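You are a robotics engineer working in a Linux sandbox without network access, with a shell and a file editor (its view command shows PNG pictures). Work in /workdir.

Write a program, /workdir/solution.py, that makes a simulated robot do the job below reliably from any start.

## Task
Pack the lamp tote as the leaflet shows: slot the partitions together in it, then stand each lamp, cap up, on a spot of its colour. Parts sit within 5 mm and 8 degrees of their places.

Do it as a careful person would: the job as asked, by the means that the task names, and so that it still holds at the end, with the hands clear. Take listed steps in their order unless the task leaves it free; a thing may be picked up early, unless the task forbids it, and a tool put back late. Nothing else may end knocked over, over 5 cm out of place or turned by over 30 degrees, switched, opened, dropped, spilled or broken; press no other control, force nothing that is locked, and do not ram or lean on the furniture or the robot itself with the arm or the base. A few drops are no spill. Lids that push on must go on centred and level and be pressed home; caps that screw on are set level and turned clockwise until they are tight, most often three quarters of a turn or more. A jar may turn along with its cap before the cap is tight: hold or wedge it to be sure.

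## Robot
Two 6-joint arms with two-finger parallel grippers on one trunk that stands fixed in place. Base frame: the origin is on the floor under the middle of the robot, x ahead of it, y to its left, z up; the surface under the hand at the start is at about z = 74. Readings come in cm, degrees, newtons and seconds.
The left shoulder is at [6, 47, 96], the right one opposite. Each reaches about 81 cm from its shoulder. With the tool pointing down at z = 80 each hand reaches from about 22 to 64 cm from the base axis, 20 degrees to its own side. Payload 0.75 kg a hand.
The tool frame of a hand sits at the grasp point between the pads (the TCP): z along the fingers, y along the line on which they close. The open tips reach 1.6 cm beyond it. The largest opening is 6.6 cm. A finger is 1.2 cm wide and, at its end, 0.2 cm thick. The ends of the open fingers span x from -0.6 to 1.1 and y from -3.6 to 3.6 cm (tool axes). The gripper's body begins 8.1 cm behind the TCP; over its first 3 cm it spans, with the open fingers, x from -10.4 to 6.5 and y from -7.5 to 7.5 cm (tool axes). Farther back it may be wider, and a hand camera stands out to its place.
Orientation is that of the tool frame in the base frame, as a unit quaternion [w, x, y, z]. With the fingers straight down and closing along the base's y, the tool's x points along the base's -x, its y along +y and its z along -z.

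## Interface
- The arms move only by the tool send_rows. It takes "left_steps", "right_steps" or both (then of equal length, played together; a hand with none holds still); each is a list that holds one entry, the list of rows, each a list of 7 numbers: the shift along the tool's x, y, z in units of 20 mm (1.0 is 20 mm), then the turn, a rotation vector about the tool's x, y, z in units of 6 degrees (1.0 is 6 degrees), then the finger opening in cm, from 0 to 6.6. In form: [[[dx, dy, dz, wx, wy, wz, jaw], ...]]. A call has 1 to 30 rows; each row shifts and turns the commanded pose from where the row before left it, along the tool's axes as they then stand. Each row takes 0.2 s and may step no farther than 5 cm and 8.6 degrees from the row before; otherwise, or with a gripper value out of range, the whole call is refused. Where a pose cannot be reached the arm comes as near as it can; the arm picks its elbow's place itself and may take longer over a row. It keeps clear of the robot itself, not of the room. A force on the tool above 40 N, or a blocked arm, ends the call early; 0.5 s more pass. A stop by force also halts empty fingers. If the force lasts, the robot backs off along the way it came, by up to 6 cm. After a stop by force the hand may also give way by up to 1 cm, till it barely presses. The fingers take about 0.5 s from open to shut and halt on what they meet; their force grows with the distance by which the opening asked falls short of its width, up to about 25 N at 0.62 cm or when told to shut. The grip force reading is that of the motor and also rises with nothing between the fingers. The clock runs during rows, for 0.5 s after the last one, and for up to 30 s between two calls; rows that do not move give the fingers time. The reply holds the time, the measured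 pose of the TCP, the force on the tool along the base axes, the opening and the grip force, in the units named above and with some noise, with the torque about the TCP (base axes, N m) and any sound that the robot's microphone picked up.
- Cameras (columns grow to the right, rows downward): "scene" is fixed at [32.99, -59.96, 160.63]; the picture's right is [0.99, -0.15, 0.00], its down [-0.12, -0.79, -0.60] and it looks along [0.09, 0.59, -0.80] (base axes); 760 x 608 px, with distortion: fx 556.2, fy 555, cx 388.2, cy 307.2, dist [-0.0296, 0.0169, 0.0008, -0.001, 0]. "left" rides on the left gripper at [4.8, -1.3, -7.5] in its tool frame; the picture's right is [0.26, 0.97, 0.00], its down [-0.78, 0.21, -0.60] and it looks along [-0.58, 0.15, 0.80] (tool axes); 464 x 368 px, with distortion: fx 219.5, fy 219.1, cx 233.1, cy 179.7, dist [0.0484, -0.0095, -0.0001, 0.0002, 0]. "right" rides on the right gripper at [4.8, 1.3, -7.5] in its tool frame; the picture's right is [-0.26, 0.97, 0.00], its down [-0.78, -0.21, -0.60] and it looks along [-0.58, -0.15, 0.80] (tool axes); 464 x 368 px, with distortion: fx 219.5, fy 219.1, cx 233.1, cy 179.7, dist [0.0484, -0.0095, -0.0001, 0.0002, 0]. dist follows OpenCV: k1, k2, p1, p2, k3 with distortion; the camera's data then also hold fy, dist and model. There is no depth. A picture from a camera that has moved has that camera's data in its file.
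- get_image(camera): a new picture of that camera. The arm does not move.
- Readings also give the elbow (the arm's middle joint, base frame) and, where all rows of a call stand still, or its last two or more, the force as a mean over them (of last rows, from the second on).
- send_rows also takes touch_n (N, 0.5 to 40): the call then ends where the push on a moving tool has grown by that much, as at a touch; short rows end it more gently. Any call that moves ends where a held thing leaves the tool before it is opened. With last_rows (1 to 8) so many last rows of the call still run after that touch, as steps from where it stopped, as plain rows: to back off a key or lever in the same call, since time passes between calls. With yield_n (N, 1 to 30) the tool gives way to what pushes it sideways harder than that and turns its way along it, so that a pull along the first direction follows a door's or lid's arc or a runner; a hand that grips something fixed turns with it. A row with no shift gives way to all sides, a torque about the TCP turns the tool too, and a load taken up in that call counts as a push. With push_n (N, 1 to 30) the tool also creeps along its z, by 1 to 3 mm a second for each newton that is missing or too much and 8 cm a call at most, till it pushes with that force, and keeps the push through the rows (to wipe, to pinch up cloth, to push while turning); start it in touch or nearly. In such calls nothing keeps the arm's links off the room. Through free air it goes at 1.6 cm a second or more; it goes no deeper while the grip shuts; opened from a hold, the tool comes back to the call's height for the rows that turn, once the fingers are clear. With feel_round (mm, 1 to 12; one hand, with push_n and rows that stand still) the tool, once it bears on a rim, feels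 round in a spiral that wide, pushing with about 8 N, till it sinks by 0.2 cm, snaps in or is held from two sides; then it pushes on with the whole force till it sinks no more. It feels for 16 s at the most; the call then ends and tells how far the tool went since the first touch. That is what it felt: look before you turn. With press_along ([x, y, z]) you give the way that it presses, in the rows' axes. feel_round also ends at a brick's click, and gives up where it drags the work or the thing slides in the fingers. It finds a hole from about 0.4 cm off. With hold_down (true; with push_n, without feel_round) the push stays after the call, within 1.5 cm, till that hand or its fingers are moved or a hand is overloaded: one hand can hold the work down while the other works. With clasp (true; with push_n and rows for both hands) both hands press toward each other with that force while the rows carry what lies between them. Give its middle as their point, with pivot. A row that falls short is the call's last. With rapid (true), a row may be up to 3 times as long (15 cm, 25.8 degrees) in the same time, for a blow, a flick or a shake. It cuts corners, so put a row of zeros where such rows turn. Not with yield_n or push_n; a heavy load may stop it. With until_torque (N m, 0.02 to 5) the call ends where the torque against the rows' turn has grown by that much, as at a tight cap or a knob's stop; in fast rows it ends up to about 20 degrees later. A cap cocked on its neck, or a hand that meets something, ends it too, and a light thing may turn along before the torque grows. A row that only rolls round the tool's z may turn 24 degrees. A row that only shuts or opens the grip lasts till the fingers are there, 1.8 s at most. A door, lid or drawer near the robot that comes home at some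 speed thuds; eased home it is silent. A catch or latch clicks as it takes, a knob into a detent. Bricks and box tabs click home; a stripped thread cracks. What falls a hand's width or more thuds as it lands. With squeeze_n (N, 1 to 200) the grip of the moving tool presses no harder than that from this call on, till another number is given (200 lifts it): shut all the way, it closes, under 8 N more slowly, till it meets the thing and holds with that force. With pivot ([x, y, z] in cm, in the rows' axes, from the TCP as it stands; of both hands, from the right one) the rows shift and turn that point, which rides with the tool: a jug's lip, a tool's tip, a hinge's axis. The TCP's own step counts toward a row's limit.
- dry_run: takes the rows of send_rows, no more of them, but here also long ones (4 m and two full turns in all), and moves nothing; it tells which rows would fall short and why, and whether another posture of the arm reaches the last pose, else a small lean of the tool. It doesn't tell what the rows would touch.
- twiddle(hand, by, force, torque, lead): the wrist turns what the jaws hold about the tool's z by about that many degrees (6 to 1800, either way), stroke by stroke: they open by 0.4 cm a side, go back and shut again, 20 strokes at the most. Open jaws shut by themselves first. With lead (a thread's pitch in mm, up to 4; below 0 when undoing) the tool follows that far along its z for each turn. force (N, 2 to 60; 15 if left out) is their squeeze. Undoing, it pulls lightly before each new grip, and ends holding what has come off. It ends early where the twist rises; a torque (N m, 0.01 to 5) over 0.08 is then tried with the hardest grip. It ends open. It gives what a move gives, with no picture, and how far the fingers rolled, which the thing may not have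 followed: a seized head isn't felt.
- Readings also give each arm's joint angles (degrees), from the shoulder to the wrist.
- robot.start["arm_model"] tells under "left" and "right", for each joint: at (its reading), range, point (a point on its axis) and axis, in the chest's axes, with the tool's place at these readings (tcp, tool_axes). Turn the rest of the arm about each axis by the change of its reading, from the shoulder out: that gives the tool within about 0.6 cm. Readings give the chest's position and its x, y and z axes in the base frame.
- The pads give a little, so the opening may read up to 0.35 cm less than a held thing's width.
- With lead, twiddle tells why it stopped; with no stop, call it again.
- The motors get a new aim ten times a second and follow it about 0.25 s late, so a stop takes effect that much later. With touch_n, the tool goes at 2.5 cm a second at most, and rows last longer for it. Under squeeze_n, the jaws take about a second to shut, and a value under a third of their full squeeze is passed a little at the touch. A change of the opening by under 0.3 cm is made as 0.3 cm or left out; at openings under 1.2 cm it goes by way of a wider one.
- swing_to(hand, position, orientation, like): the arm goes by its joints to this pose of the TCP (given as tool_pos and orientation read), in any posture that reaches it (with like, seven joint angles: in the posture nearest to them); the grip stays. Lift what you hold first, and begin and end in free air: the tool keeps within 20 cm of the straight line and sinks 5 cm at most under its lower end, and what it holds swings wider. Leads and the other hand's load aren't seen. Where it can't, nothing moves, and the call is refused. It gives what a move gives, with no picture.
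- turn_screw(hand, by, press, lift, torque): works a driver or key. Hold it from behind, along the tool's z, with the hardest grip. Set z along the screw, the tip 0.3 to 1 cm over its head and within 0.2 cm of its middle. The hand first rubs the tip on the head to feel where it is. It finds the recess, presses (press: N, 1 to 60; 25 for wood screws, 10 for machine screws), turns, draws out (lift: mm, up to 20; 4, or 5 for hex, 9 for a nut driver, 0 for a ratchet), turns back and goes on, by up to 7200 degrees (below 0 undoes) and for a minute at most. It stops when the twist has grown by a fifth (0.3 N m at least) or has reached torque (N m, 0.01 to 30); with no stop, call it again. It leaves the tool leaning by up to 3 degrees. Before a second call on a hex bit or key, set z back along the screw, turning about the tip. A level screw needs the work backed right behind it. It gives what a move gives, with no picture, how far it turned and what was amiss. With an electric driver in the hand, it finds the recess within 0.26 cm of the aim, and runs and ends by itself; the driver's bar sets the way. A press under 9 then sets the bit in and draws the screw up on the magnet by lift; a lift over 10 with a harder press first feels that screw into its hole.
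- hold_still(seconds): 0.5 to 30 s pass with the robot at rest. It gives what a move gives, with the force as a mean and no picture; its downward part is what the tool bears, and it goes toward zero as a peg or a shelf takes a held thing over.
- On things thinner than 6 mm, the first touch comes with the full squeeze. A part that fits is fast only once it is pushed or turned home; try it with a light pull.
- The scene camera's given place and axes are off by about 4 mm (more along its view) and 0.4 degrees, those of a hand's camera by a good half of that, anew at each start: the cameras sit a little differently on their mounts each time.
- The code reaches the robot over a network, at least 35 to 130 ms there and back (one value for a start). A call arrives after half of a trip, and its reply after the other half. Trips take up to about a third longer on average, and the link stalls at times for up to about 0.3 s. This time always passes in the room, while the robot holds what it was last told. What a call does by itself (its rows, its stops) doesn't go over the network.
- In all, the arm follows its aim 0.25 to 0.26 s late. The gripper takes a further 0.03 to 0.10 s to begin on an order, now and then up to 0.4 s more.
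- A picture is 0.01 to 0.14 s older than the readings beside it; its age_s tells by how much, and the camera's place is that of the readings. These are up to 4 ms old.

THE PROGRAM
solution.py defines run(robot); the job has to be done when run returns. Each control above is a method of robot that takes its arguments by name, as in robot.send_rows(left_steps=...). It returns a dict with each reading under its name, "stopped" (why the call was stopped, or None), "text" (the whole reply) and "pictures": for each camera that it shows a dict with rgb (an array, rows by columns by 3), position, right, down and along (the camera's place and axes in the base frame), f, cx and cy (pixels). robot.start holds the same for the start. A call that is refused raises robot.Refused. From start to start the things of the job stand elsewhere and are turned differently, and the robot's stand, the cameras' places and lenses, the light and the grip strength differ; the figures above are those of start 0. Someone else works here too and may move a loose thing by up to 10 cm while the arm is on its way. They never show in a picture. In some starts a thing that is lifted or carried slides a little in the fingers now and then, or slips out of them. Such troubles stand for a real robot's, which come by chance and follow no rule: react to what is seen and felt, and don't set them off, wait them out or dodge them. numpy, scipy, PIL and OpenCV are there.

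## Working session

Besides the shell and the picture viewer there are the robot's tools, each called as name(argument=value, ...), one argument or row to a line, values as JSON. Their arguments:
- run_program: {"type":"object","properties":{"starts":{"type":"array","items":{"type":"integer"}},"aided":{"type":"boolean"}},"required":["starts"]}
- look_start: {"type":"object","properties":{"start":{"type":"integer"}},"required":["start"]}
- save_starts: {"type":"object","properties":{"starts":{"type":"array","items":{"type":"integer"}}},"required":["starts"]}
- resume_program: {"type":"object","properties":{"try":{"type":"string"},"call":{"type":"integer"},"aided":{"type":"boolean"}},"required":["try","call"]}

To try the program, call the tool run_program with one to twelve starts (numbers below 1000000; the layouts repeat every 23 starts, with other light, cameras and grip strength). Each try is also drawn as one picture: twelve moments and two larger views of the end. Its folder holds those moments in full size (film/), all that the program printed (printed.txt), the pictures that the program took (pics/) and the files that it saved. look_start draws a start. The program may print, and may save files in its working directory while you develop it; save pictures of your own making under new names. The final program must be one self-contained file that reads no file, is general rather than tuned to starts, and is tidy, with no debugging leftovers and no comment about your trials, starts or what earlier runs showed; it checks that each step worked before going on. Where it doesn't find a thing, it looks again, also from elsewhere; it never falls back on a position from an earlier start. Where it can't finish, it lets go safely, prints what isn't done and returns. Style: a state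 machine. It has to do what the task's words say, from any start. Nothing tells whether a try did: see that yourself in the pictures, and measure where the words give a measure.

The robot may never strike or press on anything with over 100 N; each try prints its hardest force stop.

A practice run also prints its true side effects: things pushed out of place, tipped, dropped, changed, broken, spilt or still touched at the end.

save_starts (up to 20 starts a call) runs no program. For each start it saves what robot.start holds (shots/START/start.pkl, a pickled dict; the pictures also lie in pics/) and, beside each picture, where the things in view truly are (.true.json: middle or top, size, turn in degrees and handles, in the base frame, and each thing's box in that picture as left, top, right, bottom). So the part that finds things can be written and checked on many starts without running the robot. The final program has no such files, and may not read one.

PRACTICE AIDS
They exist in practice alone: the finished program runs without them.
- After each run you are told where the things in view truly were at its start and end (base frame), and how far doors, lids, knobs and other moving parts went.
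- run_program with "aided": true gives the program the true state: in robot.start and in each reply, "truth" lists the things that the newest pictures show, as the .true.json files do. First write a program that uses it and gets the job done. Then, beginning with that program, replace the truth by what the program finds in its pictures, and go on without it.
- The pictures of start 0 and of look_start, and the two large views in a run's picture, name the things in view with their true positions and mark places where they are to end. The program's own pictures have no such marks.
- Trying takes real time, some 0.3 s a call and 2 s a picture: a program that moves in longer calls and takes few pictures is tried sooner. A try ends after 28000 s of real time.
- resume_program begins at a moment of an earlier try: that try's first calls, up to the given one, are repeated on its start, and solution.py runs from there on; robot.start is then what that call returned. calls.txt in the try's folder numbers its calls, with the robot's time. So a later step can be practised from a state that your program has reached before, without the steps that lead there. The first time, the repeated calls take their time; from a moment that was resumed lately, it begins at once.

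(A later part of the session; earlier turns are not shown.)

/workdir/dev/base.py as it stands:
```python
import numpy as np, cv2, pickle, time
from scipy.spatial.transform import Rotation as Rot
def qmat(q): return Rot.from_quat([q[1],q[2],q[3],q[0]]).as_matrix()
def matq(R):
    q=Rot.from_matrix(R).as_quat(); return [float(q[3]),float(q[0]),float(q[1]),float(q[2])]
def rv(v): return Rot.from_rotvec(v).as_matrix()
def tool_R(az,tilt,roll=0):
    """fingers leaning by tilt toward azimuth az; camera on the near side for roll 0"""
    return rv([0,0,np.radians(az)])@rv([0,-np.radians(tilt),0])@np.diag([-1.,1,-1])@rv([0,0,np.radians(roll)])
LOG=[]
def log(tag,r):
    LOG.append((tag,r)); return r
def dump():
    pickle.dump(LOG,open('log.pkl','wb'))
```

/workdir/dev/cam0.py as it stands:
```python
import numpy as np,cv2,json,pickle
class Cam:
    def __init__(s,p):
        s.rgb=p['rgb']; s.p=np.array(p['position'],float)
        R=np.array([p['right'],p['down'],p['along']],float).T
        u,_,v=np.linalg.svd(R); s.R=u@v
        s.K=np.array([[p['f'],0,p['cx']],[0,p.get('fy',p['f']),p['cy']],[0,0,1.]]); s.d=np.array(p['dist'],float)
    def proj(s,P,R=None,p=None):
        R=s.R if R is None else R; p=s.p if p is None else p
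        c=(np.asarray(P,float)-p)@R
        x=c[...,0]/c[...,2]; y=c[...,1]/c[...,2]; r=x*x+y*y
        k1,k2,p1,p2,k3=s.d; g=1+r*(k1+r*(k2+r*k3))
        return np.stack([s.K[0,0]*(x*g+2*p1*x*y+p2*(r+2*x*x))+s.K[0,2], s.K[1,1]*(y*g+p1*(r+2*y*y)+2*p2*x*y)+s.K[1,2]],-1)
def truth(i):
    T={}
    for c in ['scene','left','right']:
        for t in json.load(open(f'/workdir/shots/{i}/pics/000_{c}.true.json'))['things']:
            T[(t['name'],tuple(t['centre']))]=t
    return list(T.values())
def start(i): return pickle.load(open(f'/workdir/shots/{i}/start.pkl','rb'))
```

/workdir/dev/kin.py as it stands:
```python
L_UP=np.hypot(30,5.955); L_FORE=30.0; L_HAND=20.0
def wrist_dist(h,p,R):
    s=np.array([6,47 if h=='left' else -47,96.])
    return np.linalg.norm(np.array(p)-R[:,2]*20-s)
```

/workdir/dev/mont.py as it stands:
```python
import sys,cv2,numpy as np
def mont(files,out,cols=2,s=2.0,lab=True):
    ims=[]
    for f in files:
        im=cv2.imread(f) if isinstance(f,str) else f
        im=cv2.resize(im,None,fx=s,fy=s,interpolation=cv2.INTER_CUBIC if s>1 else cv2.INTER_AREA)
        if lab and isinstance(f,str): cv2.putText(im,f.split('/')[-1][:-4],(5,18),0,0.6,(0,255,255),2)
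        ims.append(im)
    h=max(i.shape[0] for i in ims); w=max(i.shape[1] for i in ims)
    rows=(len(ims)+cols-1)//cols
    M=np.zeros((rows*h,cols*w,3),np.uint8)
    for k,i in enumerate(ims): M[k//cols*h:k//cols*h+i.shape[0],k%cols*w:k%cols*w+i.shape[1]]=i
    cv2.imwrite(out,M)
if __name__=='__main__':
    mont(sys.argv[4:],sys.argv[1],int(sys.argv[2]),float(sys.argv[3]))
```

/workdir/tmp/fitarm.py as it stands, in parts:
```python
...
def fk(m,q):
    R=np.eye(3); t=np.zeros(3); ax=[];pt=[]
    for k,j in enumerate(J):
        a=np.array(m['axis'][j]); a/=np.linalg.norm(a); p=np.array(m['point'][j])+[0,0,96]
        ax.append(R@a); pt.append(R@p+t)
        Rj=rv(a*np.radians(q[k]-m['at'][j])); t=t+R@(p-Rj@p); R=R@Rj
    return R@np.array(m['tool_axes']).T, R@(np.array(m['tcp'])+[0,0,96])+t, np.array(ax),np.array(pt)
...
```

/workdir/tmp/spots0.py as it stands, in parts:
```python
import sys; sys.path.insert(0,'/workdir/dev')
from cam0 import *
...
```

```bash
cd /workdir; cat > tmp/servo.py <<'E'
import sys; sys.path.insert(0,'/workdir/tmp')
from fitarm import *
def ik(m,R,p,q0):
    q=np.array(q0,float)
    for i in range(60):
        Rf,pf,ax,pt=fk(m,q)
        e=np.r_[p-pf,Rot.from_matrix(R@Rf.T).as_rotvec()*20]
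        Jm=np.vstack([np.cross(ax,pf-pt).T,ax.T*20])
        q+=np.clip(np.degrees(np.linalg.solve(Jm.T@Jm+1e-3*np.eye(6),Jm.T@e)),-5,5)
        if np.abs(e).max()<1e-4: break
    return q
def tau(m,q,r,h):
    Rf,pf,ax,pt=fk(m,q)
    return np.cross(ax,(pf-pt)/100)@np.array(r[h+'_contact_force'])+ax@np.array(r[h+'_wrist_torque'])
if __name__=='__main__':
    L=pickle.load(open('runs/003_start0/log.pkl','rb'))
    m=L[0][1]['arm_model']['right']; h='right'
    R=qmat(L[0][1]['right_orientation']); p=np.array(L[0][1]['right_tool_pos'])
    mv={'zero':[0,0,0],'fw':[-10,0,0],'fw1mm':[-.1,0,0],'bk1mm':[.1,0,0],'up1mm':[0,0,-.1],'y1mm':[0,.1,0]}
    for t,r in L[4:]:
        if t not in mv: break
        p=p+R@mv[t]; q=np.array(r['right_joint angles'])[J]
        qm=ik(m,qmat(r['right_orientation']),np.array(r['right_tool_pos']),q)
        qc=ik(m,R,p,q); print(t.ljust(6),q[:3],'e',qc-qm,'tau',tau(m,q,r,h))
E
python3 tmp/servo.py
```

```text
zero   [60.6 17.9 63.8] e [ 0.01 -0.01  0.04  0.   -0.03  0.01] tau [ 0.18  0.45  0.79  0.15  0.25 -0.  ]
fw     [50.6 33.9 37.3] e [-0.01  0.27  0.01 -0.08 -0.19 -0.15] tau [0.13 2.71 5.38 0.03 4.45 0.04]
zero   [50.6 34.1 36.9] e [ 0.03  0.11  0.37 -0.08 -0.39 -0.11] tau [0.3  2.65 5.04 0.1  4.1  0.01]
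zero   [50.6 34.1 36.8] e [ 0.04  0.07  0.47 -0.08 -0.45 -0.1 ] tau [0.02 2.55 4.83 0.03 3.92 0.03]
zero   [50.6 34.1 36.8] e [ 0.05  0.09  0.41 -0.08 -0.41 -0.09] tau [ 0.03  2.82  4.83 -0.    3.74  0.01]
fw1mm  [50.5 34.5 36.1] e [ 0.01 -0.04  0.69 -0.08 -0.57 -0.13] tau [0.23 2.99 5.64 0.05 4.65 0.01]
fw1mm  [50.5 34.5 36. ] e [-0.07  0.2   0.27 -0.08 -0.39 -0.21] tau [0.12 2.9  5.16 0.04 4.13 0.  ]
fw1mm  [50.4 35.  35.3] e [-0.1   0.03  0.4  -0.08 -0.34 -0.24] tau [-0.1   2.93  5.33 -0.08  4.36  0.02]
fw1mm  [50.3 35.  35.2] e [-0.09  0.21  0.12 -0.08 -0.24 -0.24] tau [0.64 2.77 5.   0.23 4.1  0.07]
fw1mm  [50.3 35.4 34.5] e [-0.15  0.04  0.43 -0.08 -0.39 -0.3 ] tau [0.37 3.2  5.44 0.14 4.4  0.02]
fw1mm  [50.2 35.5 34.3] e [-0.14  0.17  0.29 -0.08 -0.37 -0.28] tau [0.4  3.2  5.51 0.17 4.51 0.03]
bk1mm  [50.2 35.5 34.3] e [-0.04 -0.13  0.84 -0.08 -0.63 -0.18] tau [0.21 2.17 3.97 0.04 3.31 0.05]
bk1mm  [50.2 35.5 34.3] e [ 0.05 -0.39  1.29 -0.08 -0.82 -0.09] tau [-0.3   0.05  0.79 -0.1   0.92  0.03]
bk1mm  [50.2 35.5 34.4] e [ 0.14 -0.6   1.62 -0.08 -0.93  0.  ] tau [ 0.18 -2.3  -2.5   0.06 -1.43 -0.02]
bk1mm  [50.2 35.4 34.9] e [ 0.23 -0.54  1.11 -0.09 -0.64  0.08] tau [-0.42 -2.   -2.59 -0.19 -1.74 -0.02]
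bk1mm  [50.3 35.4 35.8] e [ 0.18 -0.97  1.07 -0.06 -0.74  0.16] tau [ 0.35 -2.19 -3.77  0.12 -2.96 -0.05]
bk1mm  [50.4 35.3 36. ] e [ 0.19 -1.17  1.29 -0.08 -0.93  0.16] tau [-0.31 -2.74 -4.38 -0.13 -3.3  -0.02]
bk1mm  [50.5 35.3 36.1] e [ 0.21 -1.3   1.4  -0.08 -0.91  0.19] tau [-0.06 -2.62 -4.37 -0.06 -3.34 -0.06]
bk1mm  [50.5 35.3 37.1] e [ 0.28 -1.41  0.76 -0.03 -0.57  0.27] tau [-0.45 -2.56 -4.95 -0.16 -4.02 -0.05]
bk1mm  [50.7 35.2 37.8] e [ 0.18 -1.77  0.78  0.01 -0.64  0.18] tau [-0.37 -1.75 -5.17 -0.17 -4.78 -0.04]
bk1mm  [50.8 35.1 38.1] e [ 0.17 -1.88  0.79 -0.09 -0.61  0.14] tau [ 0.01 -1.36 -4.54  0.05 -4.32 -0.02]
bk1mm  [50.9 35.  38.2] e [ 0.15 -2.02  1.07 -0.   -0.68  0.14] tau [-0.43 -2.12 -5.54 -0.16 -4.94 -0.07]
bk1mm  [50.9 34.7 38.9] e [ 0.22 -1.88  0.84 -0.09 -0.66  0.19] tau [-0.62 -2.28 -5.63 -0.22 -4.86 -0.04]
up1mm  [50.9 34.7 38.8] e [ 0.17 -1.67  0.3  -0.   -0.26  0.17] tau [-0.56  1.23 -0.4  -0.24 -1.37 -0.03]
up1mm  [50.9 34.7 38.6] e [ 0.23 -1.63  0.17 -0.09 -0.24  0.2 ] tau [-0.57  3.27  2.79 -0.23  0.88 -0.05]
up1mm  [50.9 34.7 38.1] e [ 0.16 -1.63  0.5  -0.   -0.5   0.16] tau [0.13 3.05 2.87 0.02 1.18 0.02]
up1mm  [50.9 34.7 38. ] e [ 0.18 -1.35 -0.05 -0.08 -0.14  0.16] tau [-0.03  3.59  3.1  -0.03  1.07 -0.01]
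up1mm  [51.  34.7 37.7] e [ 0.21 -1.28 -0.16 -0.08 -0.11  0.19] tau [ 0.1   3.28  3.07  0.04  1.25 -0.06]
up1mm  [51.  34.7 36.9] e [ 0.18 -0.95 -0.19 -0.03  0.08  0.17] tau [-0.45  3.64  3.71 -0.17  1.79 -0.03]
up1mm  [51.  34.7 36.5] e [ 0.15 -0.85 -0.2  -0.03 -0.01  0.14] tau [-0.3   3.24  3.49 -0.11  1.8  -0.03]
up1mm  [51.  34.8 36.2] e [ 0.2  -0.8  -0.18 -0.18  0.1   0.14] tau [-0.33  3.23  3.73 -0.19  2.14  0.  ]
up1mm  [51.  34.8 35.8] e [ 0.17 -0.6  -0.43 -0.1   0.07  0.14] tau [0.13 3.4  3.81 0.02 2.13 0.  ]
up1mm  [51.  34.8 35.3] e [ 0.16 -0.52 -0.31 -0.09  0.03  0.13] tau [ 0.01  3.16  3.85 -0.06  2.37  0.01]
up1mm  [51.  34.8 35.2] e [ 0.14 -0.5  -0.37 -0.09  0.07  0.11] tau [ 0.05  3.32  4.11 -0.06  2.58 -0.01]
up1mm  [51.  34.9 34.1] e [ 0.18 -0.27 -0.15 -0.13  0.02  0.13] tau [-0.03  3.49  4.67 -0.07  3.26 -0.01]
y1mm   [51.  34.9 33.7] e [ 0.23 -0.08 -0.15 -0.11 -0.    0.19] tau [ 0.11  3.1   4.53 -0.03  3.35 -0.01]
y1mm   [51.  35.  32.7] e [ 0.27  0.25  0.09 -0.15 -0.16  0.21] tau [ 0.01  3.65  5.48 -0.06  4.26  0.  ]
y1mm   [51.1 35.4 31.9] e [ 0.25  0.14  0.35 -0.15 -0.31  0.19] tau [-0.37  3.05  5.26 -0.23  4.49  0.  ]
y1mm   [51.1 35.5 31.8] e [ 0.28  0.49 -0.25 -0.15 -0.07  0.22] tau [ 0.08  3.27  5.25 -0.04  4.33  0.  ]
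y1mm   [51.2 36.  31. ] e [ 0.23  0.33 -0.05 -0.08 -0.19  0.2 ] tau [ 0.18  3.58  5.3   0.04  4.22 -0.02]
y1mm   [51.3 36.7 29.7] e [ 0.27  0.11  0.33 -0.07 -0.35  0.24] tau [ 0.25  1.34  2.58  0.02  2.45 -0.01]
y1mm   [51.4 37.2 28.8] e [ 0.19 -0.21  1.   -0.08 -0.7   0.16] tau [-0.2   2.73  4.71 -0.11  4.27 -0.02]
y1mm   [51.4 37.2 28.7] e [ 0.29  0.36 -0.05 -0.15 -0.13  0.22] tau [ 0.    2.62  4.56 -0.04  4.15 -0.01]
y1mm   [51.6 37.9 27.5] e [ 0.21  0.09  0.5  -0.16 -0.41  0.14] tau [-0.25  3.11  4.78 -0.14  4.18  0.02]
y1mm   [51.6 38.3 26.8] e [ 0.29  0.31  0.04 -0.15 -0.16  0.22] tau [-0.55  2.76  4.68 -0.24  4.4  -0.03]
y1mm   [51.7 38.9 25.5] e [ 0.25 -0.1   0.89 -0.08 -0.69  0.22] tau [-0.39  2.94  4.43 -0.17  4.02  0.02]
y1mm   [51.8 39.8 23.9] e [ 0.17 -0.3   1.22 -0.08 -0.83  0.13] tau [-0.48  2.86  4.06 -0.22  3.68 -0.05]
```

```bash
cd /workdir; cat > tmp/t.py <<'E'
import sys; sys.path.insert(0,'/workdir/tmp')
from servo import *
for st in (0,17):
    L=pickle.load(open(f'runs/004_start{st}/log.pkl','rb'))
    prev=None;n=0
    for t,r in L:
        if t!='go': continue
        h,p,R=r['cmd']; m=L[0][1]['arm_model'][h]
        q=np.array(r[h+'_joint angles'])[J]
        qm=ik(m,qmat(r[h+'_orientation']),np.array(r[h+'_tool_pos']),q)
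        qc=ik(m,R,p,q); n+=1
        if prev is not None and (n<16 or 34<n<46): print(st,h[0],q[1:3].round(),'dq',(q-prev).round().astype(int),'e',qc-qm,'dp',np.array(r[h+'_tool_pos'])-p)
        prev=q
E
python3 tmp/t.py
```

```text
0 r [ 11. 100.] dq [-15 -18  30  13   0 -77] e [-0.18 -2.17  0.24  0.24  0.08 -0.42] dp [ 0.02  0.1  -1.44]
0 r [20. 83.] dq [  3   8 -16   0  10 -49] e [ 0.1  -0.11 -0.99  0.03  0.32 -0.37] dp [-0.14 -0.32 -0.61]
0 r [37. 66.] dq [ 13  18 -18  -9  -7  79] e [ 0.3  -0.21 -1.   -0.39 -0.33  0.7 ] dp [-0.11 -0.6  -0.82]
0 r [39. 65.] dq [-16   2  -1   4   1 -63] e [-0.14 -0.42 -0.61  0.16 -0.02 -0.35] dp [-0.29 -0.2  -0.75]
0 r [ 18. 100.] dq [ -8 -21  36  15 -22 -40] e [-0.2  -2.36  0.45  0.35 -0.51 -0.32] dp [-0.2  -0.02 -1.74]
0 r [28. 82.] dq [ 15  10 -18  -4  12  80] e [ 0.08 -0.13 -1.23  0.08  0.66  0.22] dp [-0.15 -0.41 -0.77]
0 r [53. 36.] dq [ -6  25 -46 -10  33 -65] e [-0.12 -0.25 -1.2  -0.09  0.54 -0.6 ] dp [-0.27 -0.08 -0.88]
0 r [ 19. 103.] dq [  0 -34  67  -3 -46  65] e [-0.14 -2.3   0.24  0.2  -0.34 -0.02] dp [-0.24 -0.18 -1.71]
0 r [ -1. 120.] dq [ -7 -20  17  18   0 -37] e [-0.16 -1.93  0.42  0.38 -0.02 -0.39] dp [ 0.08  0.09 -1.04]
0 r [40. 52.] dq [ 23  41 -69 -15  37  69] e [ 0.17 -0.4  -0.82 -0.07  0.15  0.17] dp [ 0.01 -0.29 -0.85]
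0 r [36. 73.] dq [  0  -4  21   1 -27   3] e [-0.06 -2.82  0.43 -0.03 -0.68  0.07] dp [-0.23 -0.29 -2.58]
0 r [21. 90.] dq [-10 -16  17  -1  -1 -33] e [-0.15 -2.57  0.52 -0.18 -0.44 -0.29] dp [-0.15  0.09 -1.94]
0 r [23. 87.] dq [ 3  2 -3  4  2 -7] e [ 0.11 -0.09 -1.21  0.52  0.62 -0.52] dp [-0.02 -0.48 -0.73]
0 r [34. 64.] dq [  2  12 -23  -5  21  52] e [ 0.14 -0.23 -1.05  0.13  0.4   0.33] dp [-0.02 -0.36 -0.77]
0 l [16. 90.] dq [-18 -39  53  12 -27 -73] e [-0.21 -2.53  0.32  0.39 -0.5  -0.11] dp [-0.05 -0.06 -1.98]
0 l [38. 71.] dq [ 31  22 -19 -40  -5 155] e [ 0.17 -0.38 -0.69 -0.34 -0.26  0.09] dp [-0.07  0.5  -0.86]
0 l [ 16. 100.] dq [ -15  -22   29   34    4 -123] e [-0.17 -2.28  0.13  0.26  0.07 -0.2 ] dp [-0.11  0.07 -1.63]
0 l [  9. 108.] dq [-12  -7   8   6   0 -17] e [-0.25 -2.19  0.14  0.19  0.03 -0.  ] dp [-0.14 -0.03 -1.43]
0 l [24. 85.] dq [ -2  15 -23  -2   8  11] e [-0.12  0.09 -1.3  -0.1   0.51  0.29] dp [-0.46  0.22 -0.59]
0 l [25. 84.] dq [13  1 -2  0 -1 35] e [ 0.2  -0.07 -1.14 -0.11  0.11  0.49] dp [-0.22  0.51 -0.66]
0 l [26. 78.] dq [  6   0  -5  -7  10 -21] e [ 0.13 -0.23 -1.05 -0.1   0.54 -0.51] dp [-0.1   0.31 -0.72]
0 l [  6. 121.] dq [ -8 -20  42  37 -52   6] e [-0.15 -2.28  0.49  0.67 -0.76 -0.13] dp [-0.22 -0.04 -1.58]
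0 l [ 10. 110.] dq [ -1   4 -11 -36  28 -15] e [-0.01 -0.08 -0.95 -0.59  0.53  0.07] dp [-0.39  0.18 -0.51]
0 l [43. 58.] dq [ 10  34 -52  -2  27  88] e [ 0.2  -0.27 -0.9  -0.27  0.25  0.23] dp [-0.1   0.35 -0.72]
0 l [18. 95.] dq [ -16  -25   37    2  -14 -110] e [-0.12 -2.55  0.44  0.16 -0.6  -0.01] dp [-0.16  0.08 -1.73]
17 r [23. 81.] dq [ 28  14 -34 -21   8 141] e [ 0.2  -0.11 -1.07 -0.26  0.39  0.53] dp [-0.03 -0.38 -0.73]
17 r [  3. 110.] dq [-13 -20  29  13   3 -79] e [-0.08 -2.02  0.27  0.13  0.08 -0.03] dp [ 0.05  0.11 -1.15]
17 r [28. 83.] dq [ -3  26 -27  -5  -1 -32] e [-0.2  -0.16 -0.81  0.06 -0.59 -0.32] dp [-0.49 -0.46 -0.6 ]
17 r [  8. 114.] dq [ -8 -20  30  16 -18 -42] e [-0.18 -2.03  0.25  0.39 -0.42 -0.24] dp [-0.19 -0.11 -1.38]
17 r [22. 92.] dq [ 16  14 -22  -4  12  81] e [ 0.11 -0.25 -0.85  0.08  0.28  0.34] dp [-0.06 -0.41 -0.66]
17 r [-14. 131.] dq [ -3 -36  38 -23 -13  11] e [ 0.05 -1.64  0.27 -0.57 -0.29  0.61] dp [-0.06  0.07 -0.83]
17 r [38. 65.] dq [ -5  52 -66  12  36 -74] e [-0.13 -0.19 -0.98  0.23  0.3  -0.48] dp [-0.23 -0.28 -0.67]
17 r [ 11. 115.] dq [  2 -27  50  -2 -36  65] e [ 0.22 -2.17  0.39 -0.35 -0.59  0.56] dp [-0.07 -0.27 -1.37]
17 r [-10. 130.] dq [ -5 -21  15  19   3 -39] e [-0.12 -1.62  0.1   0.22  0.33 -0.06] dp [ 0.06  0.06 -0.83]
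17 r [33. 64.] dq [ 20  44 -67 -15  33  71] e [ 0.09 -0.28 -0.91 -0.12  0.26  0.46] dp [-0.04 -0.29 -0.76]
17 r [22. 95.] dq [-15 -12  32  -1 -13 -67] e [-0.24 -2.33  0.23  0.01 -0.37 -0.56] dp [-0.3  -0.14 -1.63]
17 r [ 13. 102.] dq [  6  -8   6   0 -14  37] e [ 0.23 -2.3   0.14  0.05 -0.38  0.5 ] dp [ 0.1  -0.24 -1.75]
17 r [16. 97.] dq [ 3  3 -5  5  2 -7] e [ 0.2   0.   -1.07  0.15  0.34 -0.14] dp [ 0.01 -0.5  -0.58]
17 r [27. 76.] dq [  2  11 -20  -5  20  54] e [ 0.12 -0.41 -0.53 -0.13 -0.1   0.12] dp [-0.06 -0.3  -0.64]
17 l [ -5. 139.] dq [ -28  -12   31 -119  -87   24] e [-0.1  -1.68  0.08 -0.11 -0.27  0.12] dp [-0.04  0.03 -0.94]
17 l [16. 97.] dq [ 22  21 -42 123  92 -86] e [ 0.13 -0.29 -0.6   0.21  0.02 -0.02] dp [-0.07  0.37 -0.52]
17 l [ -6. 136.] dq [-14 -23  39  42 -34   6] e [-0.32 -1.58  0.19  0.69 -0.22 -0.37] dp [-0.22 -0.01 -0.92]
17 l [  0. 115.] dq [  2   7 -21 -25  25  -2] e [ 0.27  0.08 -1.06 -0.43  0.47  0.15] dp [-0.22  0.32 -0.46]
17 l [27. 74.] dq [ 26  26 -42 -26  20  75] e [ 0.17 -0.13 -0.89 -0.35  0.18  0.34] dp [-0.09  0.32 -0.61]
17 l [ 11. 110.] dq [  4 -16  37 -17 -31  22] e [ 0.21 -2.32  0.46 -0.59 -0.56  0.3 ] dp [ 0.04  0.16 -1.59]
17 l [  3. 106.] dq [ -37   -7   -4   32   12 -137] e [-0.07 -2.05 -0.74  0.01  0.08 -0.01] dp [-0.27  0.14 -1.91]
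17 l [  7. 111.] dq [ 20   4   4 -22 -11  63] e [ 0.05  0.02  0.02 -0.11 -0.28  0.01] dp [-0.02  0.09 -0.01]
17 l [  2. 109.] dq [-11  -5  -2  26  11 -52] e [-0.21 -1.97 -0.92  0.4   0.28 -0.16] dp [-0.27  0.24 -1.91]
17 l [  4. 113.] dq [18  2  4 -7  0 32] e [ 0.26 -0.1   0.38 -0.22 -0.4   0.41] dp [ 0.12 -0.03  0.11]
17 l [ -3. 123.] dq [-12  -7   9   5   0 -17] e [-0.37 -1.92  0.29  0.36  0.15 -0.59] dp [-0.04 -0.11 -0.95]
```

```bash
cd /workdir; cat > tmp/reach.py <<'E'
import sys; sys.path.insert(0,'/workdir/dev')
from cam0 import *
S={'L':np.array([6,47,96.]),'R':np.array([6,-47,96.])}
LIM=59.5
def need(h,p,d=None,lean=0):
    # smallest tilt along horizontal direction d (None = radial)
    rad=np.array(p[:2])-S[h][:2]; rad/=np.linalg.norm(rad)
    if d is None: d=rad
    d=np.array(d[:2]); 
    if d@rad<0: d=-d
    n=np.array([-d[1],d[0]]); n*=np.sign(n@rad+1e-9)
    for t in range(0,70):
        z=np.r_[d*np.sin(np.radians(t)),-np.cos(np.radians(t))]
        l=np.radians(lean); z=np.r_[z[:2]+n*(-z[2])*np.sin(l),z[2]*np.cos(l)]
        if np.linalg.norm(np.array(p)-20*z-S[h])<LIM: return t
    return 99
for i in range(23):
    T=truth(i); tote=[t for t in T if 'tote' in t['name']][0]; lg=[t for t in T if 'long' in t['name']][0]
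    def ax(t): a=np.radians(t['yaw']); return np.array([np.cos(a),np.sin(a),0])
    c=np.array(tote['centre']); e=ax(tote); n=np.cross([0,0,1],e); c[2]=0
    o=f'{i:2d} long '
    for h in 'LR':
        sg=1 if h=='L' else -1
        le=ax(lg)*np.sign(ax(lg)[1])*sg; te=e*np.sign(e[1])*sg; lc=np.array(lg['centre']); lc[2]=0
        o+=h+' '+' '.join(f"{need(h,lc+le*s+[0,0,79],le)}/{need(h,c+te*s+[0,0,81],te)}" for s in (5.7,11.4))+f" ({need(h,lc+le*11.4+[0,0,79],le,10)}) "
    nx=n*np.sign(n[0])
    o+='| slots '
    for h in 'LR': o+=h+' '+','.join(str(need(h,c+e*s-nx*3+[0,0,80],nx)) for s in (-8.55,-2.85,2.85,8.55))+' '
    o+='| rack R '+','.join(str(need('R',np.array(t['centre'])*[1,1,0]-ax(t)*3+[0,0,79],ax(t))) for t in T if 'short' in t['name'])
    print(o)
    o='     '
    for k,col in enumerate(['red','yellow','green','blue','white']):
        o+=col[0]+': '
        for t in T:
            if t['name'].startswith(col): 
                p=np.array(t['centre']); p[2]=81; o+=f"{need('L',p)}/{need('R',p)} "
        o+='-> '+' '.join(f"{need('L',c+e*(k-2)*5.7+nx*s+[0,0,83])}/{need('R',c+e*(k-2)*5.7+nx*s+[0,0,83])}" for s in (-2.85,2.85))+' | '
    print(o.replace('99','x'))
E
python3 tmp/reach.py
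```

```text
 0 long L 37/0 18/0 (7) R 99/0 99/0 (15) | slots L 0,0,7,48 R 42,10,0,0 | rack R 0,0,0,0
     r: 10/x x/0 -> 0/28 0/39 | y: 0/x 0/x -> 0/14 0/24 | g: x/0 0/x -> 0/1 8/12 | b: 0/59 28/0 -> 12/0 21/0 | w: 0/x 0/7 -> 26/0 36/0 | 
 1 long L 99/0 99/0 (30) R 99/26 37/9 (18) | slots L 0,0,2,25 R 99,99,27,7 | rack R 0,0,0,0
     r: 31/x 0/0 -> 0/58 0/x | y: 0/x 0/x -> 0/38 0/53 | g: 28/0 0/x -> 0/24 7/36 | b: 0/x 0/0 -> 9/12 19/24 | w: 11/x 0/35 -> 22/0 32/13 | 
 2 long L 99/0 39/0 (22) R 31/0 14/0 (0) | slots L 0,0,10,35 R 31,0,0,0 | rack R 0,0,0,0
     r: 0/x x/0 -> 0/18 0/25 | y: 0/x 0/x -> 0/3 3/10 | g: x/0 0/x -> 2/0 14/0 | b: 0/33 53/0 -> 14/0 25/0 | w: 0/x 0/0 -> 27/0 39/0 | 
 3 long L 39/3 20/0 (10) R 99/0 99/0 (99) | slots L 0,1,18,47 R 99,19,0,0 | rack R 0,0,0,0
     r: 0/11 x/15 -> 0/33 0/43 | y: 0/x 0/x -> 0/18 9/27 | g: x/0 0/x -> 7/4 19/13 | b: 0/x 21/0 -> 19/0 31/1 | w: 0/x 0/51 -> 33/0 46/0 | 
 4 long L 28/2 11/0 (0) R 4/0 0/0 (0) | slots L 0,9,99,99 R 0,0,0,0 | rack R 0,0,0,0
     r: 0/x x/0 -> 0/0 0/5 | y: 0/47 0/0 -> 0/0 6/0 | g: 32/0 0/23 -> 12/0 20/0 | b: 0/13 x/0 -> 28/0 36/0 | w: 0/x 9/0 -> 46/0 56/0 | 
 5 long L 37/8 19/0 (13) R 0/0 0/0 (0) | slots L 0,17,99,99 R 0,0,0,0 | rack R 0,0,0,0
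     r: 0/x x/0 -> 0/0 0/0 | y: 0/x 0/x -> 3/0 12/0 | g: 33/0 0/x -> 17/0 26/0 | b: 0/0 x/0 -> 32/0 41/0 | w: 0/38 0/0 -> 51/0 66/0 | 
 6 long L 27/0 10/0 (0) R 99/25 99/9 (99) | slots L 0,0,0,17 R 99,99,30,8 | rack R 0,0,0,0
     r: 0/x 45/0 -> 0/61 0/x | y: 26/x 0/x -> 0/40 0/54 | g: x/0 28/x -> 0/25 4/37 | b: 0/x 7/0 -> 5/12 16/24 | w: 0/x 0/41 -> 18/1 28/12 | 
 7 long L 20/0 4/0 (0) R 99/2 99/0 (54) | slots L 0,0,8,99 R 42,16,0,0 | rack R 0,0,0,0
     r: 0/x 0/0 -> 0/31 0/44 | y: 0/x 0/60 -> 0/18 0/30 | g: 44/0 0/x -> 0/6 7/18 | b: 0/x x/0 -> 12/0 21/8 | w: 0/x 0/3 -> 27/0 36/0 | 
 8 long L 15/0 0/0 (0) R 4/0 0/0 (0) | slots L 0,0,16,99 R 5,0,0,0 | rack R 0,0,0,0
     r: 8/x x/0 -> 0/11 0/19 | y: 0/x 0/x -> 0/0 0/5 | g: x/0 0/x -> 3/0 12/0 | b: 0/0 27/0 -> 16/0 26/0 | w: 2/x 0/42 -> 31/0 41/0 | 
 9 long L 61/21 34/5 (21) R 99/0 99/0 (99) | slots L 99,60,22,3 R 0,0,2,26 | rack R 6,0,0,0
     r: 0/x 5/0 -> 53/0 x/0 | y: 0/x 0/x -> 35/0 48/0 | g: x/0 0/5 -> 21/0 33/7 | b: 0/29 x/0 -> 9/9 21/19 | w: 0/x 16/x -> 0/22 10/33 | 
10 long L 23/8 7/0 (0) R 12/0 0/0 (0) | slots L 0,19,99,99 R 0,0,0,0 | rack R 0,0,0,0
     r: 0/39 x/0 -> 0/0 0/3 | y: 0/x 0/x -> 3/0 12/0 | g: x/0 31/x -> 17/0 26/0 | b: 0/46 35/0 -> 32/0 42/0 | w: 0/x 0/17 -> 52/0 67/0 | 
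11 long L 99/67 99/38 (99) R 11/0 0/0 (0) | slots L 99,99,99,99 R 0,0,0,0 | rack R 0,0,0,0
     r: 0/0 x/0 -> 23/0 34/12 | y: 0/48 0/x -> 37/0 50/2 | g: x/10 23/x -> 57/0 x/0 | b: 17/0 x/0 -> x/0 x/0 | w: 9/x 0/23 -> x/0 x/0 | 
12 long L 23/4 7/0 (0) R 99/0 99/0 (99) | slots L 0,5,32,99 R 9,0,0,0 | rack R 0,0,0,0
     r: 0/x x/0 -> 0/13 0/21 | y: 9/x 30/x -> 0/0 9/8 | g: x/2 0/x -> 11/0 21/0 | b: 0/55 4/0 -> 24/0 35/0 | w: 0/36 0/x -> 40/0 53/0 | 
13 long L 36/0 18/0 (9) R 0/0 0/0 (0) | slots L 0,0,99,99 R 0,0,0,0 | rack R 0,0,0,0
     r: 0/46 22/0 -> 0/0 0/5 | y: 0/x 0/0 -> 0/0 2/0 | g: x/0 0/56 -> 9/0 16/0 | b: 0/0 x/0 -> 24/0 31/0 | w: 5/x 0/23 -> 41/0 50/0 | 
14 long L 7/0 0/0 (0) R 15/0 0/0 (0) | slots L 0,0,0,0 R 99,17,0,0 | rack R 0,0,0,0
     r: 0/x x/0 -> 0/32 0/43 | y: 0/x 0/x -> 0/18 0/28 | g: 29/0 3/x -> 0/5 0/15 | b: 0/x 58/0 -> 0/0 0/4 | w: 0/x 0/17 -> 7/0 14/0 | 
15 long L 24/0 7/0 (0) R 37/0 19/0 (4) | slots L 0,0,14,99 R 26,1,0,0 | rack R 0,0,0,0
     r: 0/x 7/0 -> 0/22 0/32 | y: 0/13 0/x -> 0/8 0/19 | g: x/0 0/x -> 1/0 10/7 | b: 0/x 39/0 -> 15/0 23/0 | w: 0/65 0/x -> 30/0 39/0 | 
16 long L 35/0 17/0 (6) R 4/0 0/0 (0) | slots L 0,0,99,99 R 0,0,0,0 | rack R 0,0,0,0
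     r: 0/x x/0 -> 0/0 0/5 | y: 0/x 0/23 -> 0/0 0/0 | g: 49/0 0/47 -> 7/0 13/0 | b: 0/0 x/0 -> 22/0 29/0 | w: 0/x 0/55 -> 39/0 47/0 | 
17 long L 23/0 6/0 (0) R 0/0 0/0 (0) | slots L 0,0,0,2 R 27,0,0,0 | rack R 0,0,0,0
     r: 11/x 28/0 -> 0/18 0/26 | y: 0/41 0/x -> 0/4 0/11 | g: x/0 0/x -> 0/0 0/0 | b: 0/x 0/0 -> 0/0 3/0 | w: 0/x 0/x -> 10/0 17/0 | 
18 long L 41/0 22/0 (11) R 0/0 0/0 (0) | slots L 0,0,16,99 R 0,0,0,0 | rack R 0,0,0,0
     r: 12/x x/0 -> 0/6 0/14 | y: 0/0 0/51 -> 0/0 0/1 | g: x/0 0/46 -> 0/0 8/0 | b: 1/x 23/0 -> 15/0 22/0 | w: 0/x 0/12 -> 31/0 38/0 | 
19 long L 99/16 99/0 (99) R 20/0 4/0 (0) | slots L 0,21,99,99 R 31,9,0,0 | rack R 0,0,0,0
     r: 0/x x/0 -> 0/26 6/38 | y: 0/0 0/59 -> 7/13 18/25 | g: x/0 34/x -> 20/2 31/14 | b: 0/66 13/0 -> 34/0 46/4 | w: 0/x 0/7 -> 53/0 x/0 | 
20 long L 99/40 99/22 (99) R 99/0 99/0 (29) | slots L 29,99,99,99 R 0,0,0,0 | rack R 0,0,0,0
     r: 0/15 x/0 -> 11/2 22/13 | y: 0/0 0/38 -> 24/0 35/2 | g: x/0 0/59 -> 39/0 52/0 | b: 16/60 36/0 -> 60/0 x/0 | w: 20/x 0/x -> x/0 x/0 | 
21 long L 31/0 13/0 (0) R 99/13 99/0 (47) | slots L 0,0,0,13 R 99,99,18,0 | rack R 0,0,0,0
     r: 0/x x/0 -> 0/51 0/69 | y: 20/x 24/x -> 0/33 0/44 | g: 34/0 0/x -> 0/18 2/28 | b: 0/x 0/0 -> 2/5 13/16 | w: 0/x 0/40 -> 15/0 26/4 | 
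22 long L 40/15 21/0 (13) R 99/0 99/0 (99) | slots L 0,19,99,99 R 19,0,0,0 | rack R 0,0,0,0
     r: 0/x x/0 -> 0/19 5/29 | y: 0/x 0/0 -> 6/6 17/17 | g: x/14 0/49 -> 19/0 30/5 | b: 0/x 36/0 -> 33/0 45/0 | w: 0/x 9/0 -> 51/0 x/0 | 
```

```bash
cd /workdir; P=runs/003_start0/pics; python3 - <<'E'
import cv2,numpy as np,sys
sys.path.insert(0,'dev')
from mont import mont
P='runs/003_start0/pics/'
a=cv2.imread(P+'067_right.png')[0:92,20:136]; b=cv2.imread(P+'081_left.png')[160:252,110:226]; c=cv2.imread(P+'069_right.png')[110:202,200:316]; d=cv2.imread(P+'064_right.png')[100:192,200:316]
e=cv2.imread(P+'069_right.png')[40:132,0:116]; f=cv2.imread(P+'076_right.png')[115:207,0:116]
g=lambda x:(255*(x/255.)**0.6).astype(np.uint8)
mont([g(a),g(b),c,g(d),g(e),f],'tmp/a.png',3,5)
E
```

```text
(no output)
```

View /workdir/tmp/a.png

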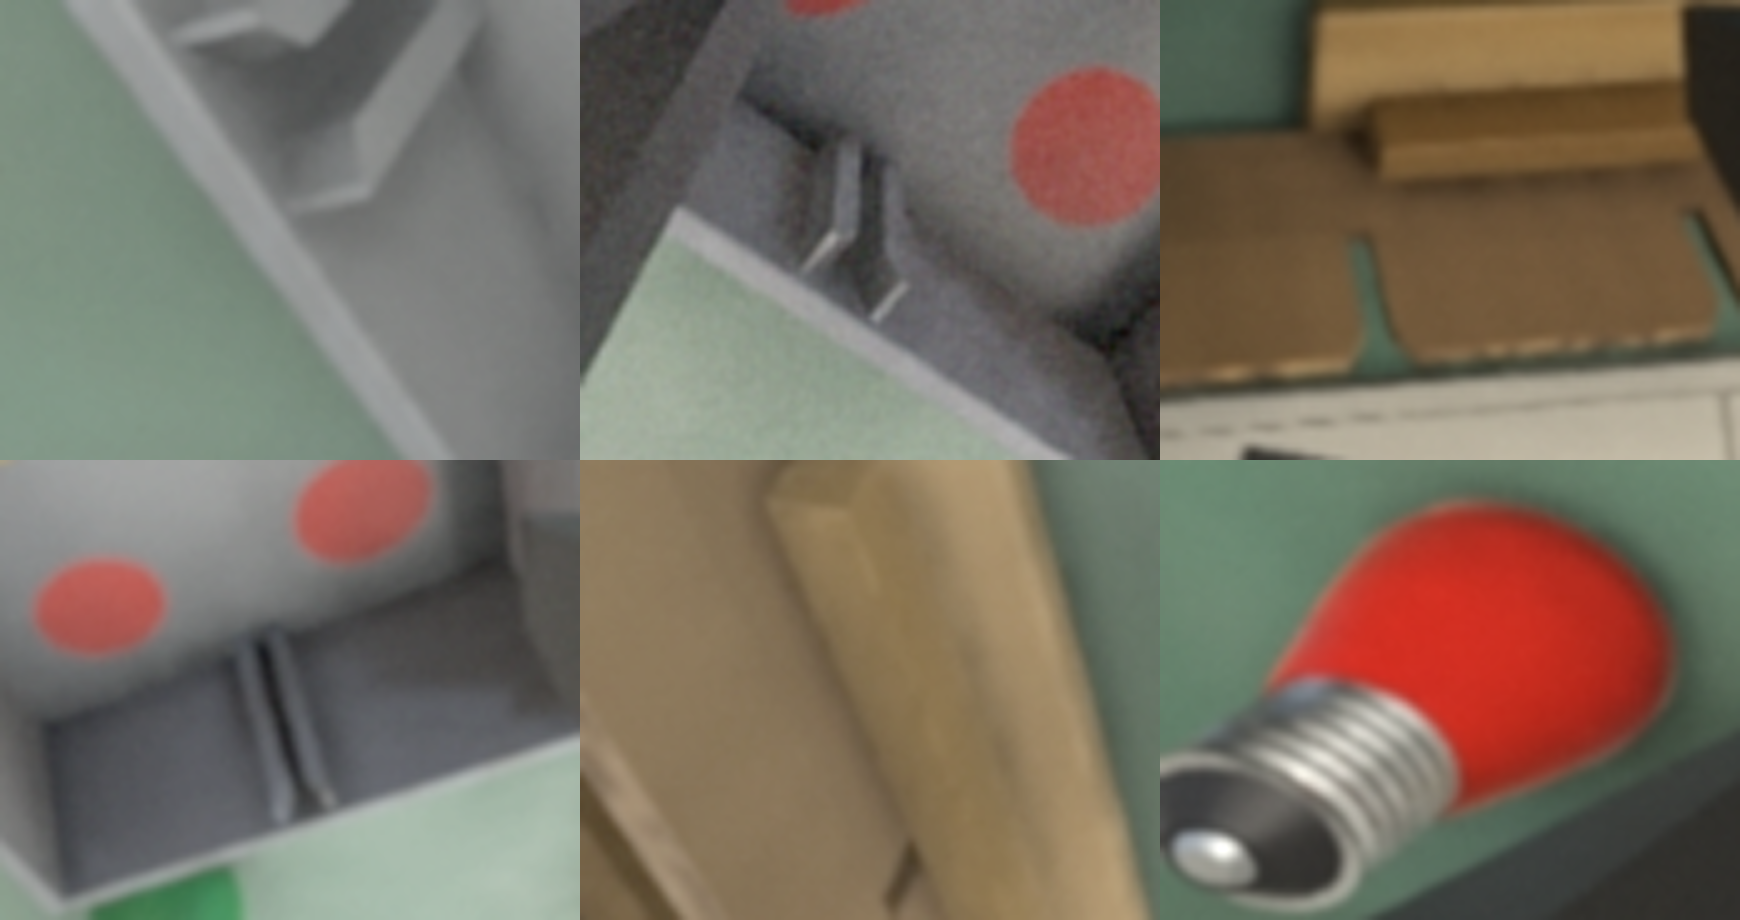

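```bash
cd /workdir/dev; cat > e3.py <<'E'
def run(robot):
    log('start',robot.start)
    def go(h,p,R,t):
        try:
            log(t,robot.swing_to(hand=h,position=[float(x) for x in p],orientation=matq(R)))
            return True
        except robot.Refused as e: print('refused',t,e); return False
    go('right',[45,-45,97],tool_R(0,0),'p'); go('left',[45,50,97],tool_R(0,0),'p')
    for w in (6.6,5,3.5,2.5,1.5,0.3,0):
        z=[[[0,0,0,0,0,0,w]]*4]
        log('jaw',robot.send_rows(right_steps=z,left_steps=z))
        log('img',robot.get_image(camera='right')); log('img',robot.get_image(camera='left'))
    z=[[[0,0,0,0,0,0,3]]*4]
    log('jaw',robot.send_rows(right_steps=z,left_steps=z))
    go('left',[36,14,108],tool_R(-90,60),'p')
    for az in (0,45,90,135,180):
        go('right',[36,-8,101],tool_R(az,0),'p'); log('other',robot.get_image(camera='left')); log('scene',robot.get_image(camera='scene'))
    dump()
E
cat base.py kin.py e3.py > ../solution.py
```

```text
(no output)
```

run_program(
  starts=[2],
)

```text
start 2: the program ran to its end; ended at 27 s after 40 calls; force stops 0; side effects: none; picture: runs/005_start2/film.png
truly, at the start (base frame, cm): grey lamp tote middle [41.4, -3.5, 76.7], turned -101.0 degrees; long partition middle [59.0, -4.7, 77.3], turned -89.0 degrees; short partition middle [52.7, -25.9, 77.3], turned -6.0 degrees; short partition middle [52.3, -29.9, 77.3], turned -6.0 degrees; short partition middle [51.9, -33.9, 77.3], turned -6.0 degrees; short partition middle [51.5, -37.9, 77.3], turned -6.0 degrees; red reflector lamp middle [49.4, 20.3, 77.8], turned -169.0 degrees; red reflector lamp middle [41.2, -34.8, 77.8], turned -80.0 degrees; yellow reflector lamp middle [58.7, 36.6, 77.8], turned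 -12.0 degrees; yellow reflector lamp middle [30.1, 35.0, 77.8], turned 28.0 degrees; green reflector lamp middle [33.2, -33.1, 77.8], turned 80.0 degrees; green reflector lamp middle [39.8, 25.8, 77.8], turned -99.0 degrees; blue reflector lamp middle [34.4, 17.1, 77.8], turned 157.0 degrees; blue reflector lamp middle [28.7, -24.7, 77.8], turned 70.0 degrees; white reflector lamp middle [60.2, 25.5, 77.8], turned -120.0 degrees; white reflector lamp middle [28.2, 1.8, 77.8], turned 83.0 degrees
truly, at the end (base frame, cm): grey lamp tote middle [41.4, -3.5, 76.7], turned -101.0 degrees; long partition middle [59.0, -4.7, 77.3], turned -89.0 degrees; short partition middle [52.7, -25.9, 77.3], turned -6.0 degrees; short partition middle [52.3, -29.9, 77.3], turned -6.0 degrees; short partition middle [51.9, -33.9, 77.3], turned -6.0 degrees; short partition middle [51.5, -37.9, 77.3], turned -6.0 degrees; red reflector lamp middle [49.4, 20.3, 77.8], turned -169.0 degrees; red reflector lamp middle [41.2, -34.8, 77.8], turned -80.0 degrees; yellow reflector lamp middle [58.7, 36.6, 77.8], turned -12.0 degrees; yellow reflector lamp middle [30.1, 35.0, 77.8], turned 28.0 degrees; green reflector lamp middle [33.2, -33.1, 77.8], turned 80.0 degrees; green reflector lamp middle [39.8, 25.8, 77.8], turned -99.0 degrees; blue reflector lamp middle [34.4, 17.1, 77.8], turned 157.0 degrees; blue reflector lamp middle [28.7, -24.7, 77.8], turned 70.0 degrees; white reflector lamp middle [60.2, 25.5, 77.8], turned -120.0 degrees; white reflector lamp middle [28.2, 1.8, 77.8], turned 83.0 degrees
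```

```bash
cd /workdir; cat > tmp/t.py <<'E'
import pickle,numpy as np,cv2,sys
sys.path.insert(0,'dev')
from mont import mont
L=pickle.load(open('runs/005_start2/log.pkl','rb'))
g=lambda x:(255*(x/255.)**0.6).astype(np.uint8)
I=[g(list(r['pictures'].values())[0]['rgb'][:,:,::-1]) for t,r in L if t=='img']
O=[g(list(r['pictures'].values())[0]['rgb'][:,:,::-1]) for t,r in L if t=='other']
print([(r['right_gripper_width'],r['right_finger_force']) for t,r in L if t=='jaw'])
mont([I[0],I[4],I[6],I[8],I[10],I[11],I[1]]+O,'tmp/a.png',4,1.0)
E
python3 tmp/t.py
```

```text
[(6.61, 0.1), (5.0, 0.1), (3.49, 0.1), (2.5, 0.1), (1.49, 0.1), (0.2, 0.0), (0.0, 26.1), (3.01, 0.1)]
```

View /workdir/tmp/a.png

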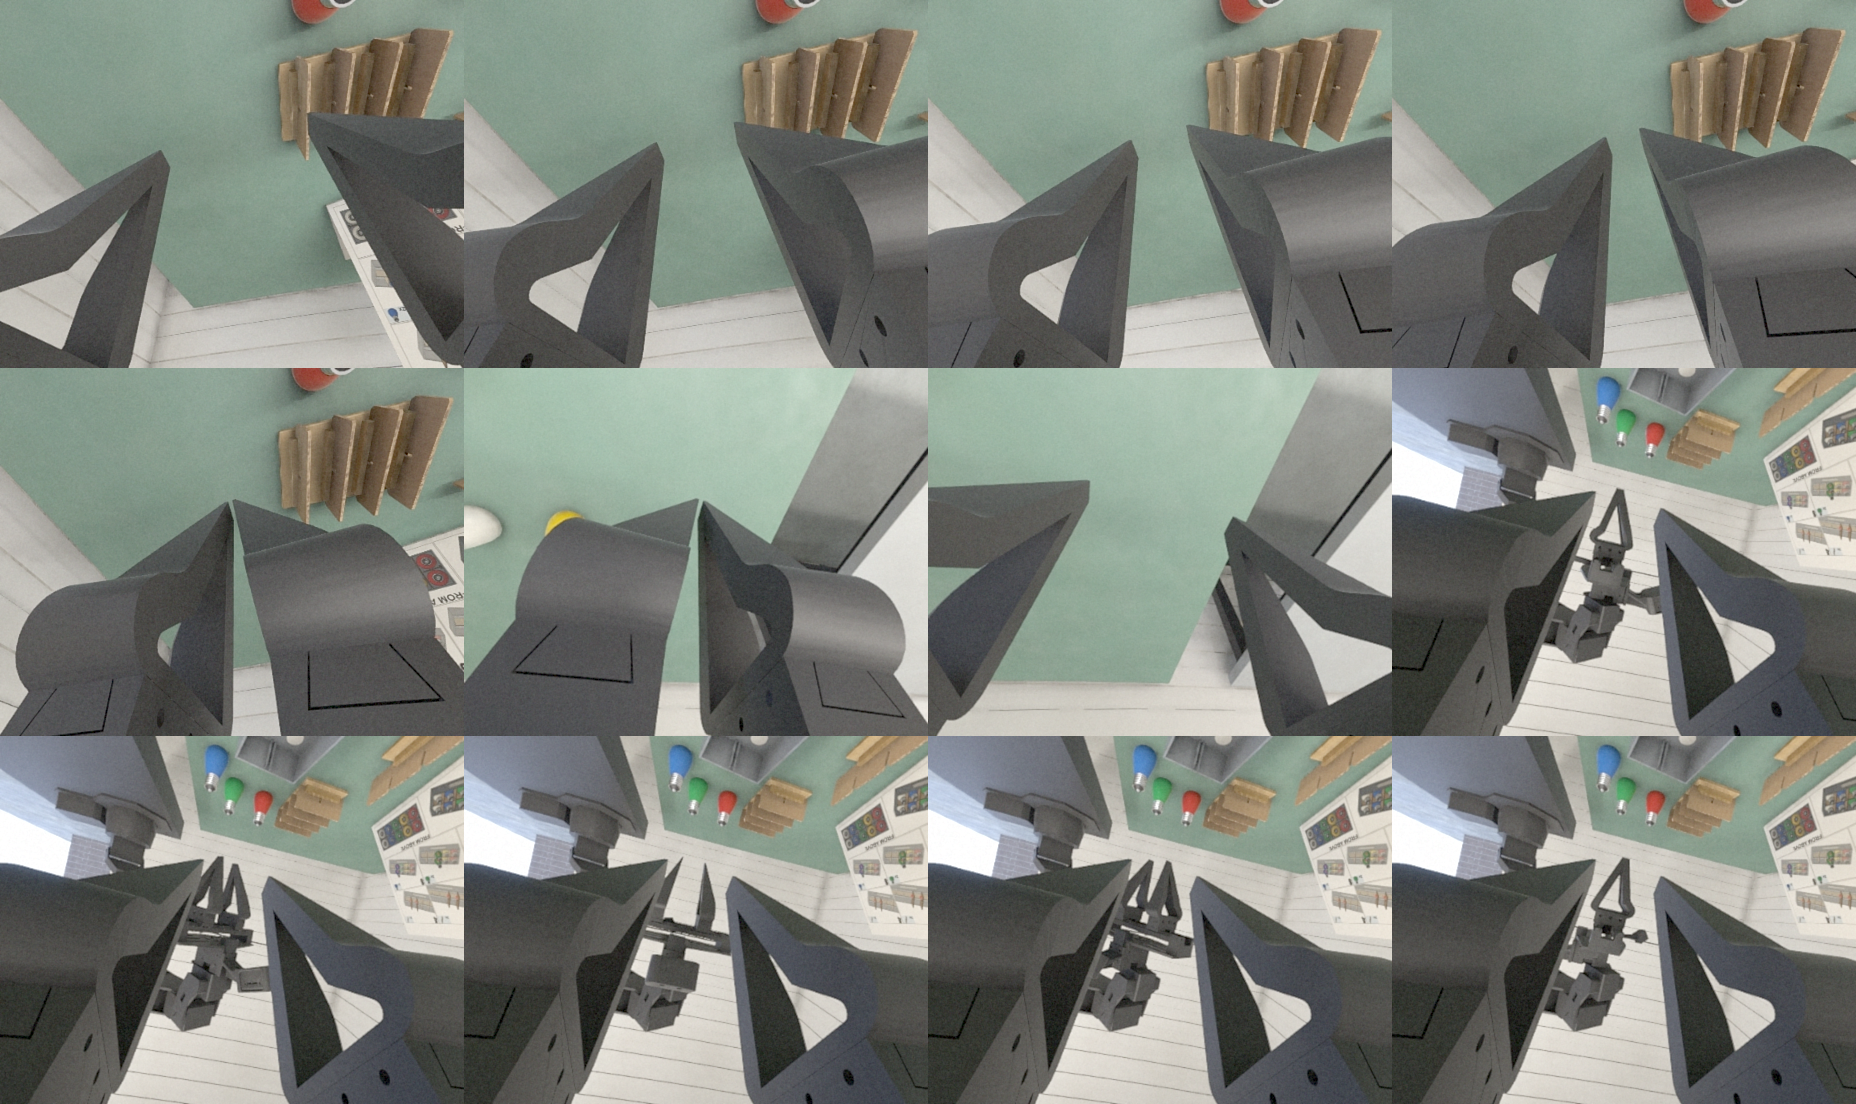

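```bash
cd /workdir; cat > tmp/t.py <<'E'
import sys; sys.path.insert(0,'/workdir/dev')
from cam0 import *
from base import qmat
from mont import mont
L=pickle.load(open('runs/005_start2/log.pkl','rb'))
g=lambda x:(255*(x/255.)**0.5).astype(np.uint8)
out=[]
idx=[k for k,(t,r) in enumerate(L) if t=='other']
for k,plane in ((idx[0],0),(idx[4],0),(idx[2],1)):
    rd=L[k-1][1]; cam=Cam(L[k][1]['pictures']['left'])
    R=qmat(rd['right_orientation']); p=np.array(rd['right_tool_pos'])
    a,z=np.meshgrid(np.arange(-14,14,1/22),np.arange(-24,6,1/22))
    P=p+a[...,None]*R[:,plane]+z[...,None]*R[:,2]
    uv=cam.proj(P).astype(np.float32)
    im=cv2.remap(g(cam.rgb[:,:,::-1]),uv[...,0],uv[...,1],cv2.INTER_CUBIC)
    for t in range(-14,14,2):
        cv2.line(im,((t+14)*22,0),((t+14)*22,700),(0,255,255) if t==0 else (200,150,0),1); cv2.putText(im,str(t),((t+14)*22,12),0,.4,(0,0,255))
    for t in range(-24,6,2):
        cv2.line(im,(0,(t+24)*22),(700,(t+24)*22),(0,255,255) if t==0 else (200,150,0),1); cv2.putText(im,str(t),(0,(t+24)*22),0,.4,(0,0,255))
    out.append(im)
mont(out,'tmp/a.png',3,1.0)
E
python3 tmp/t.py
```

```text
(no output)
```

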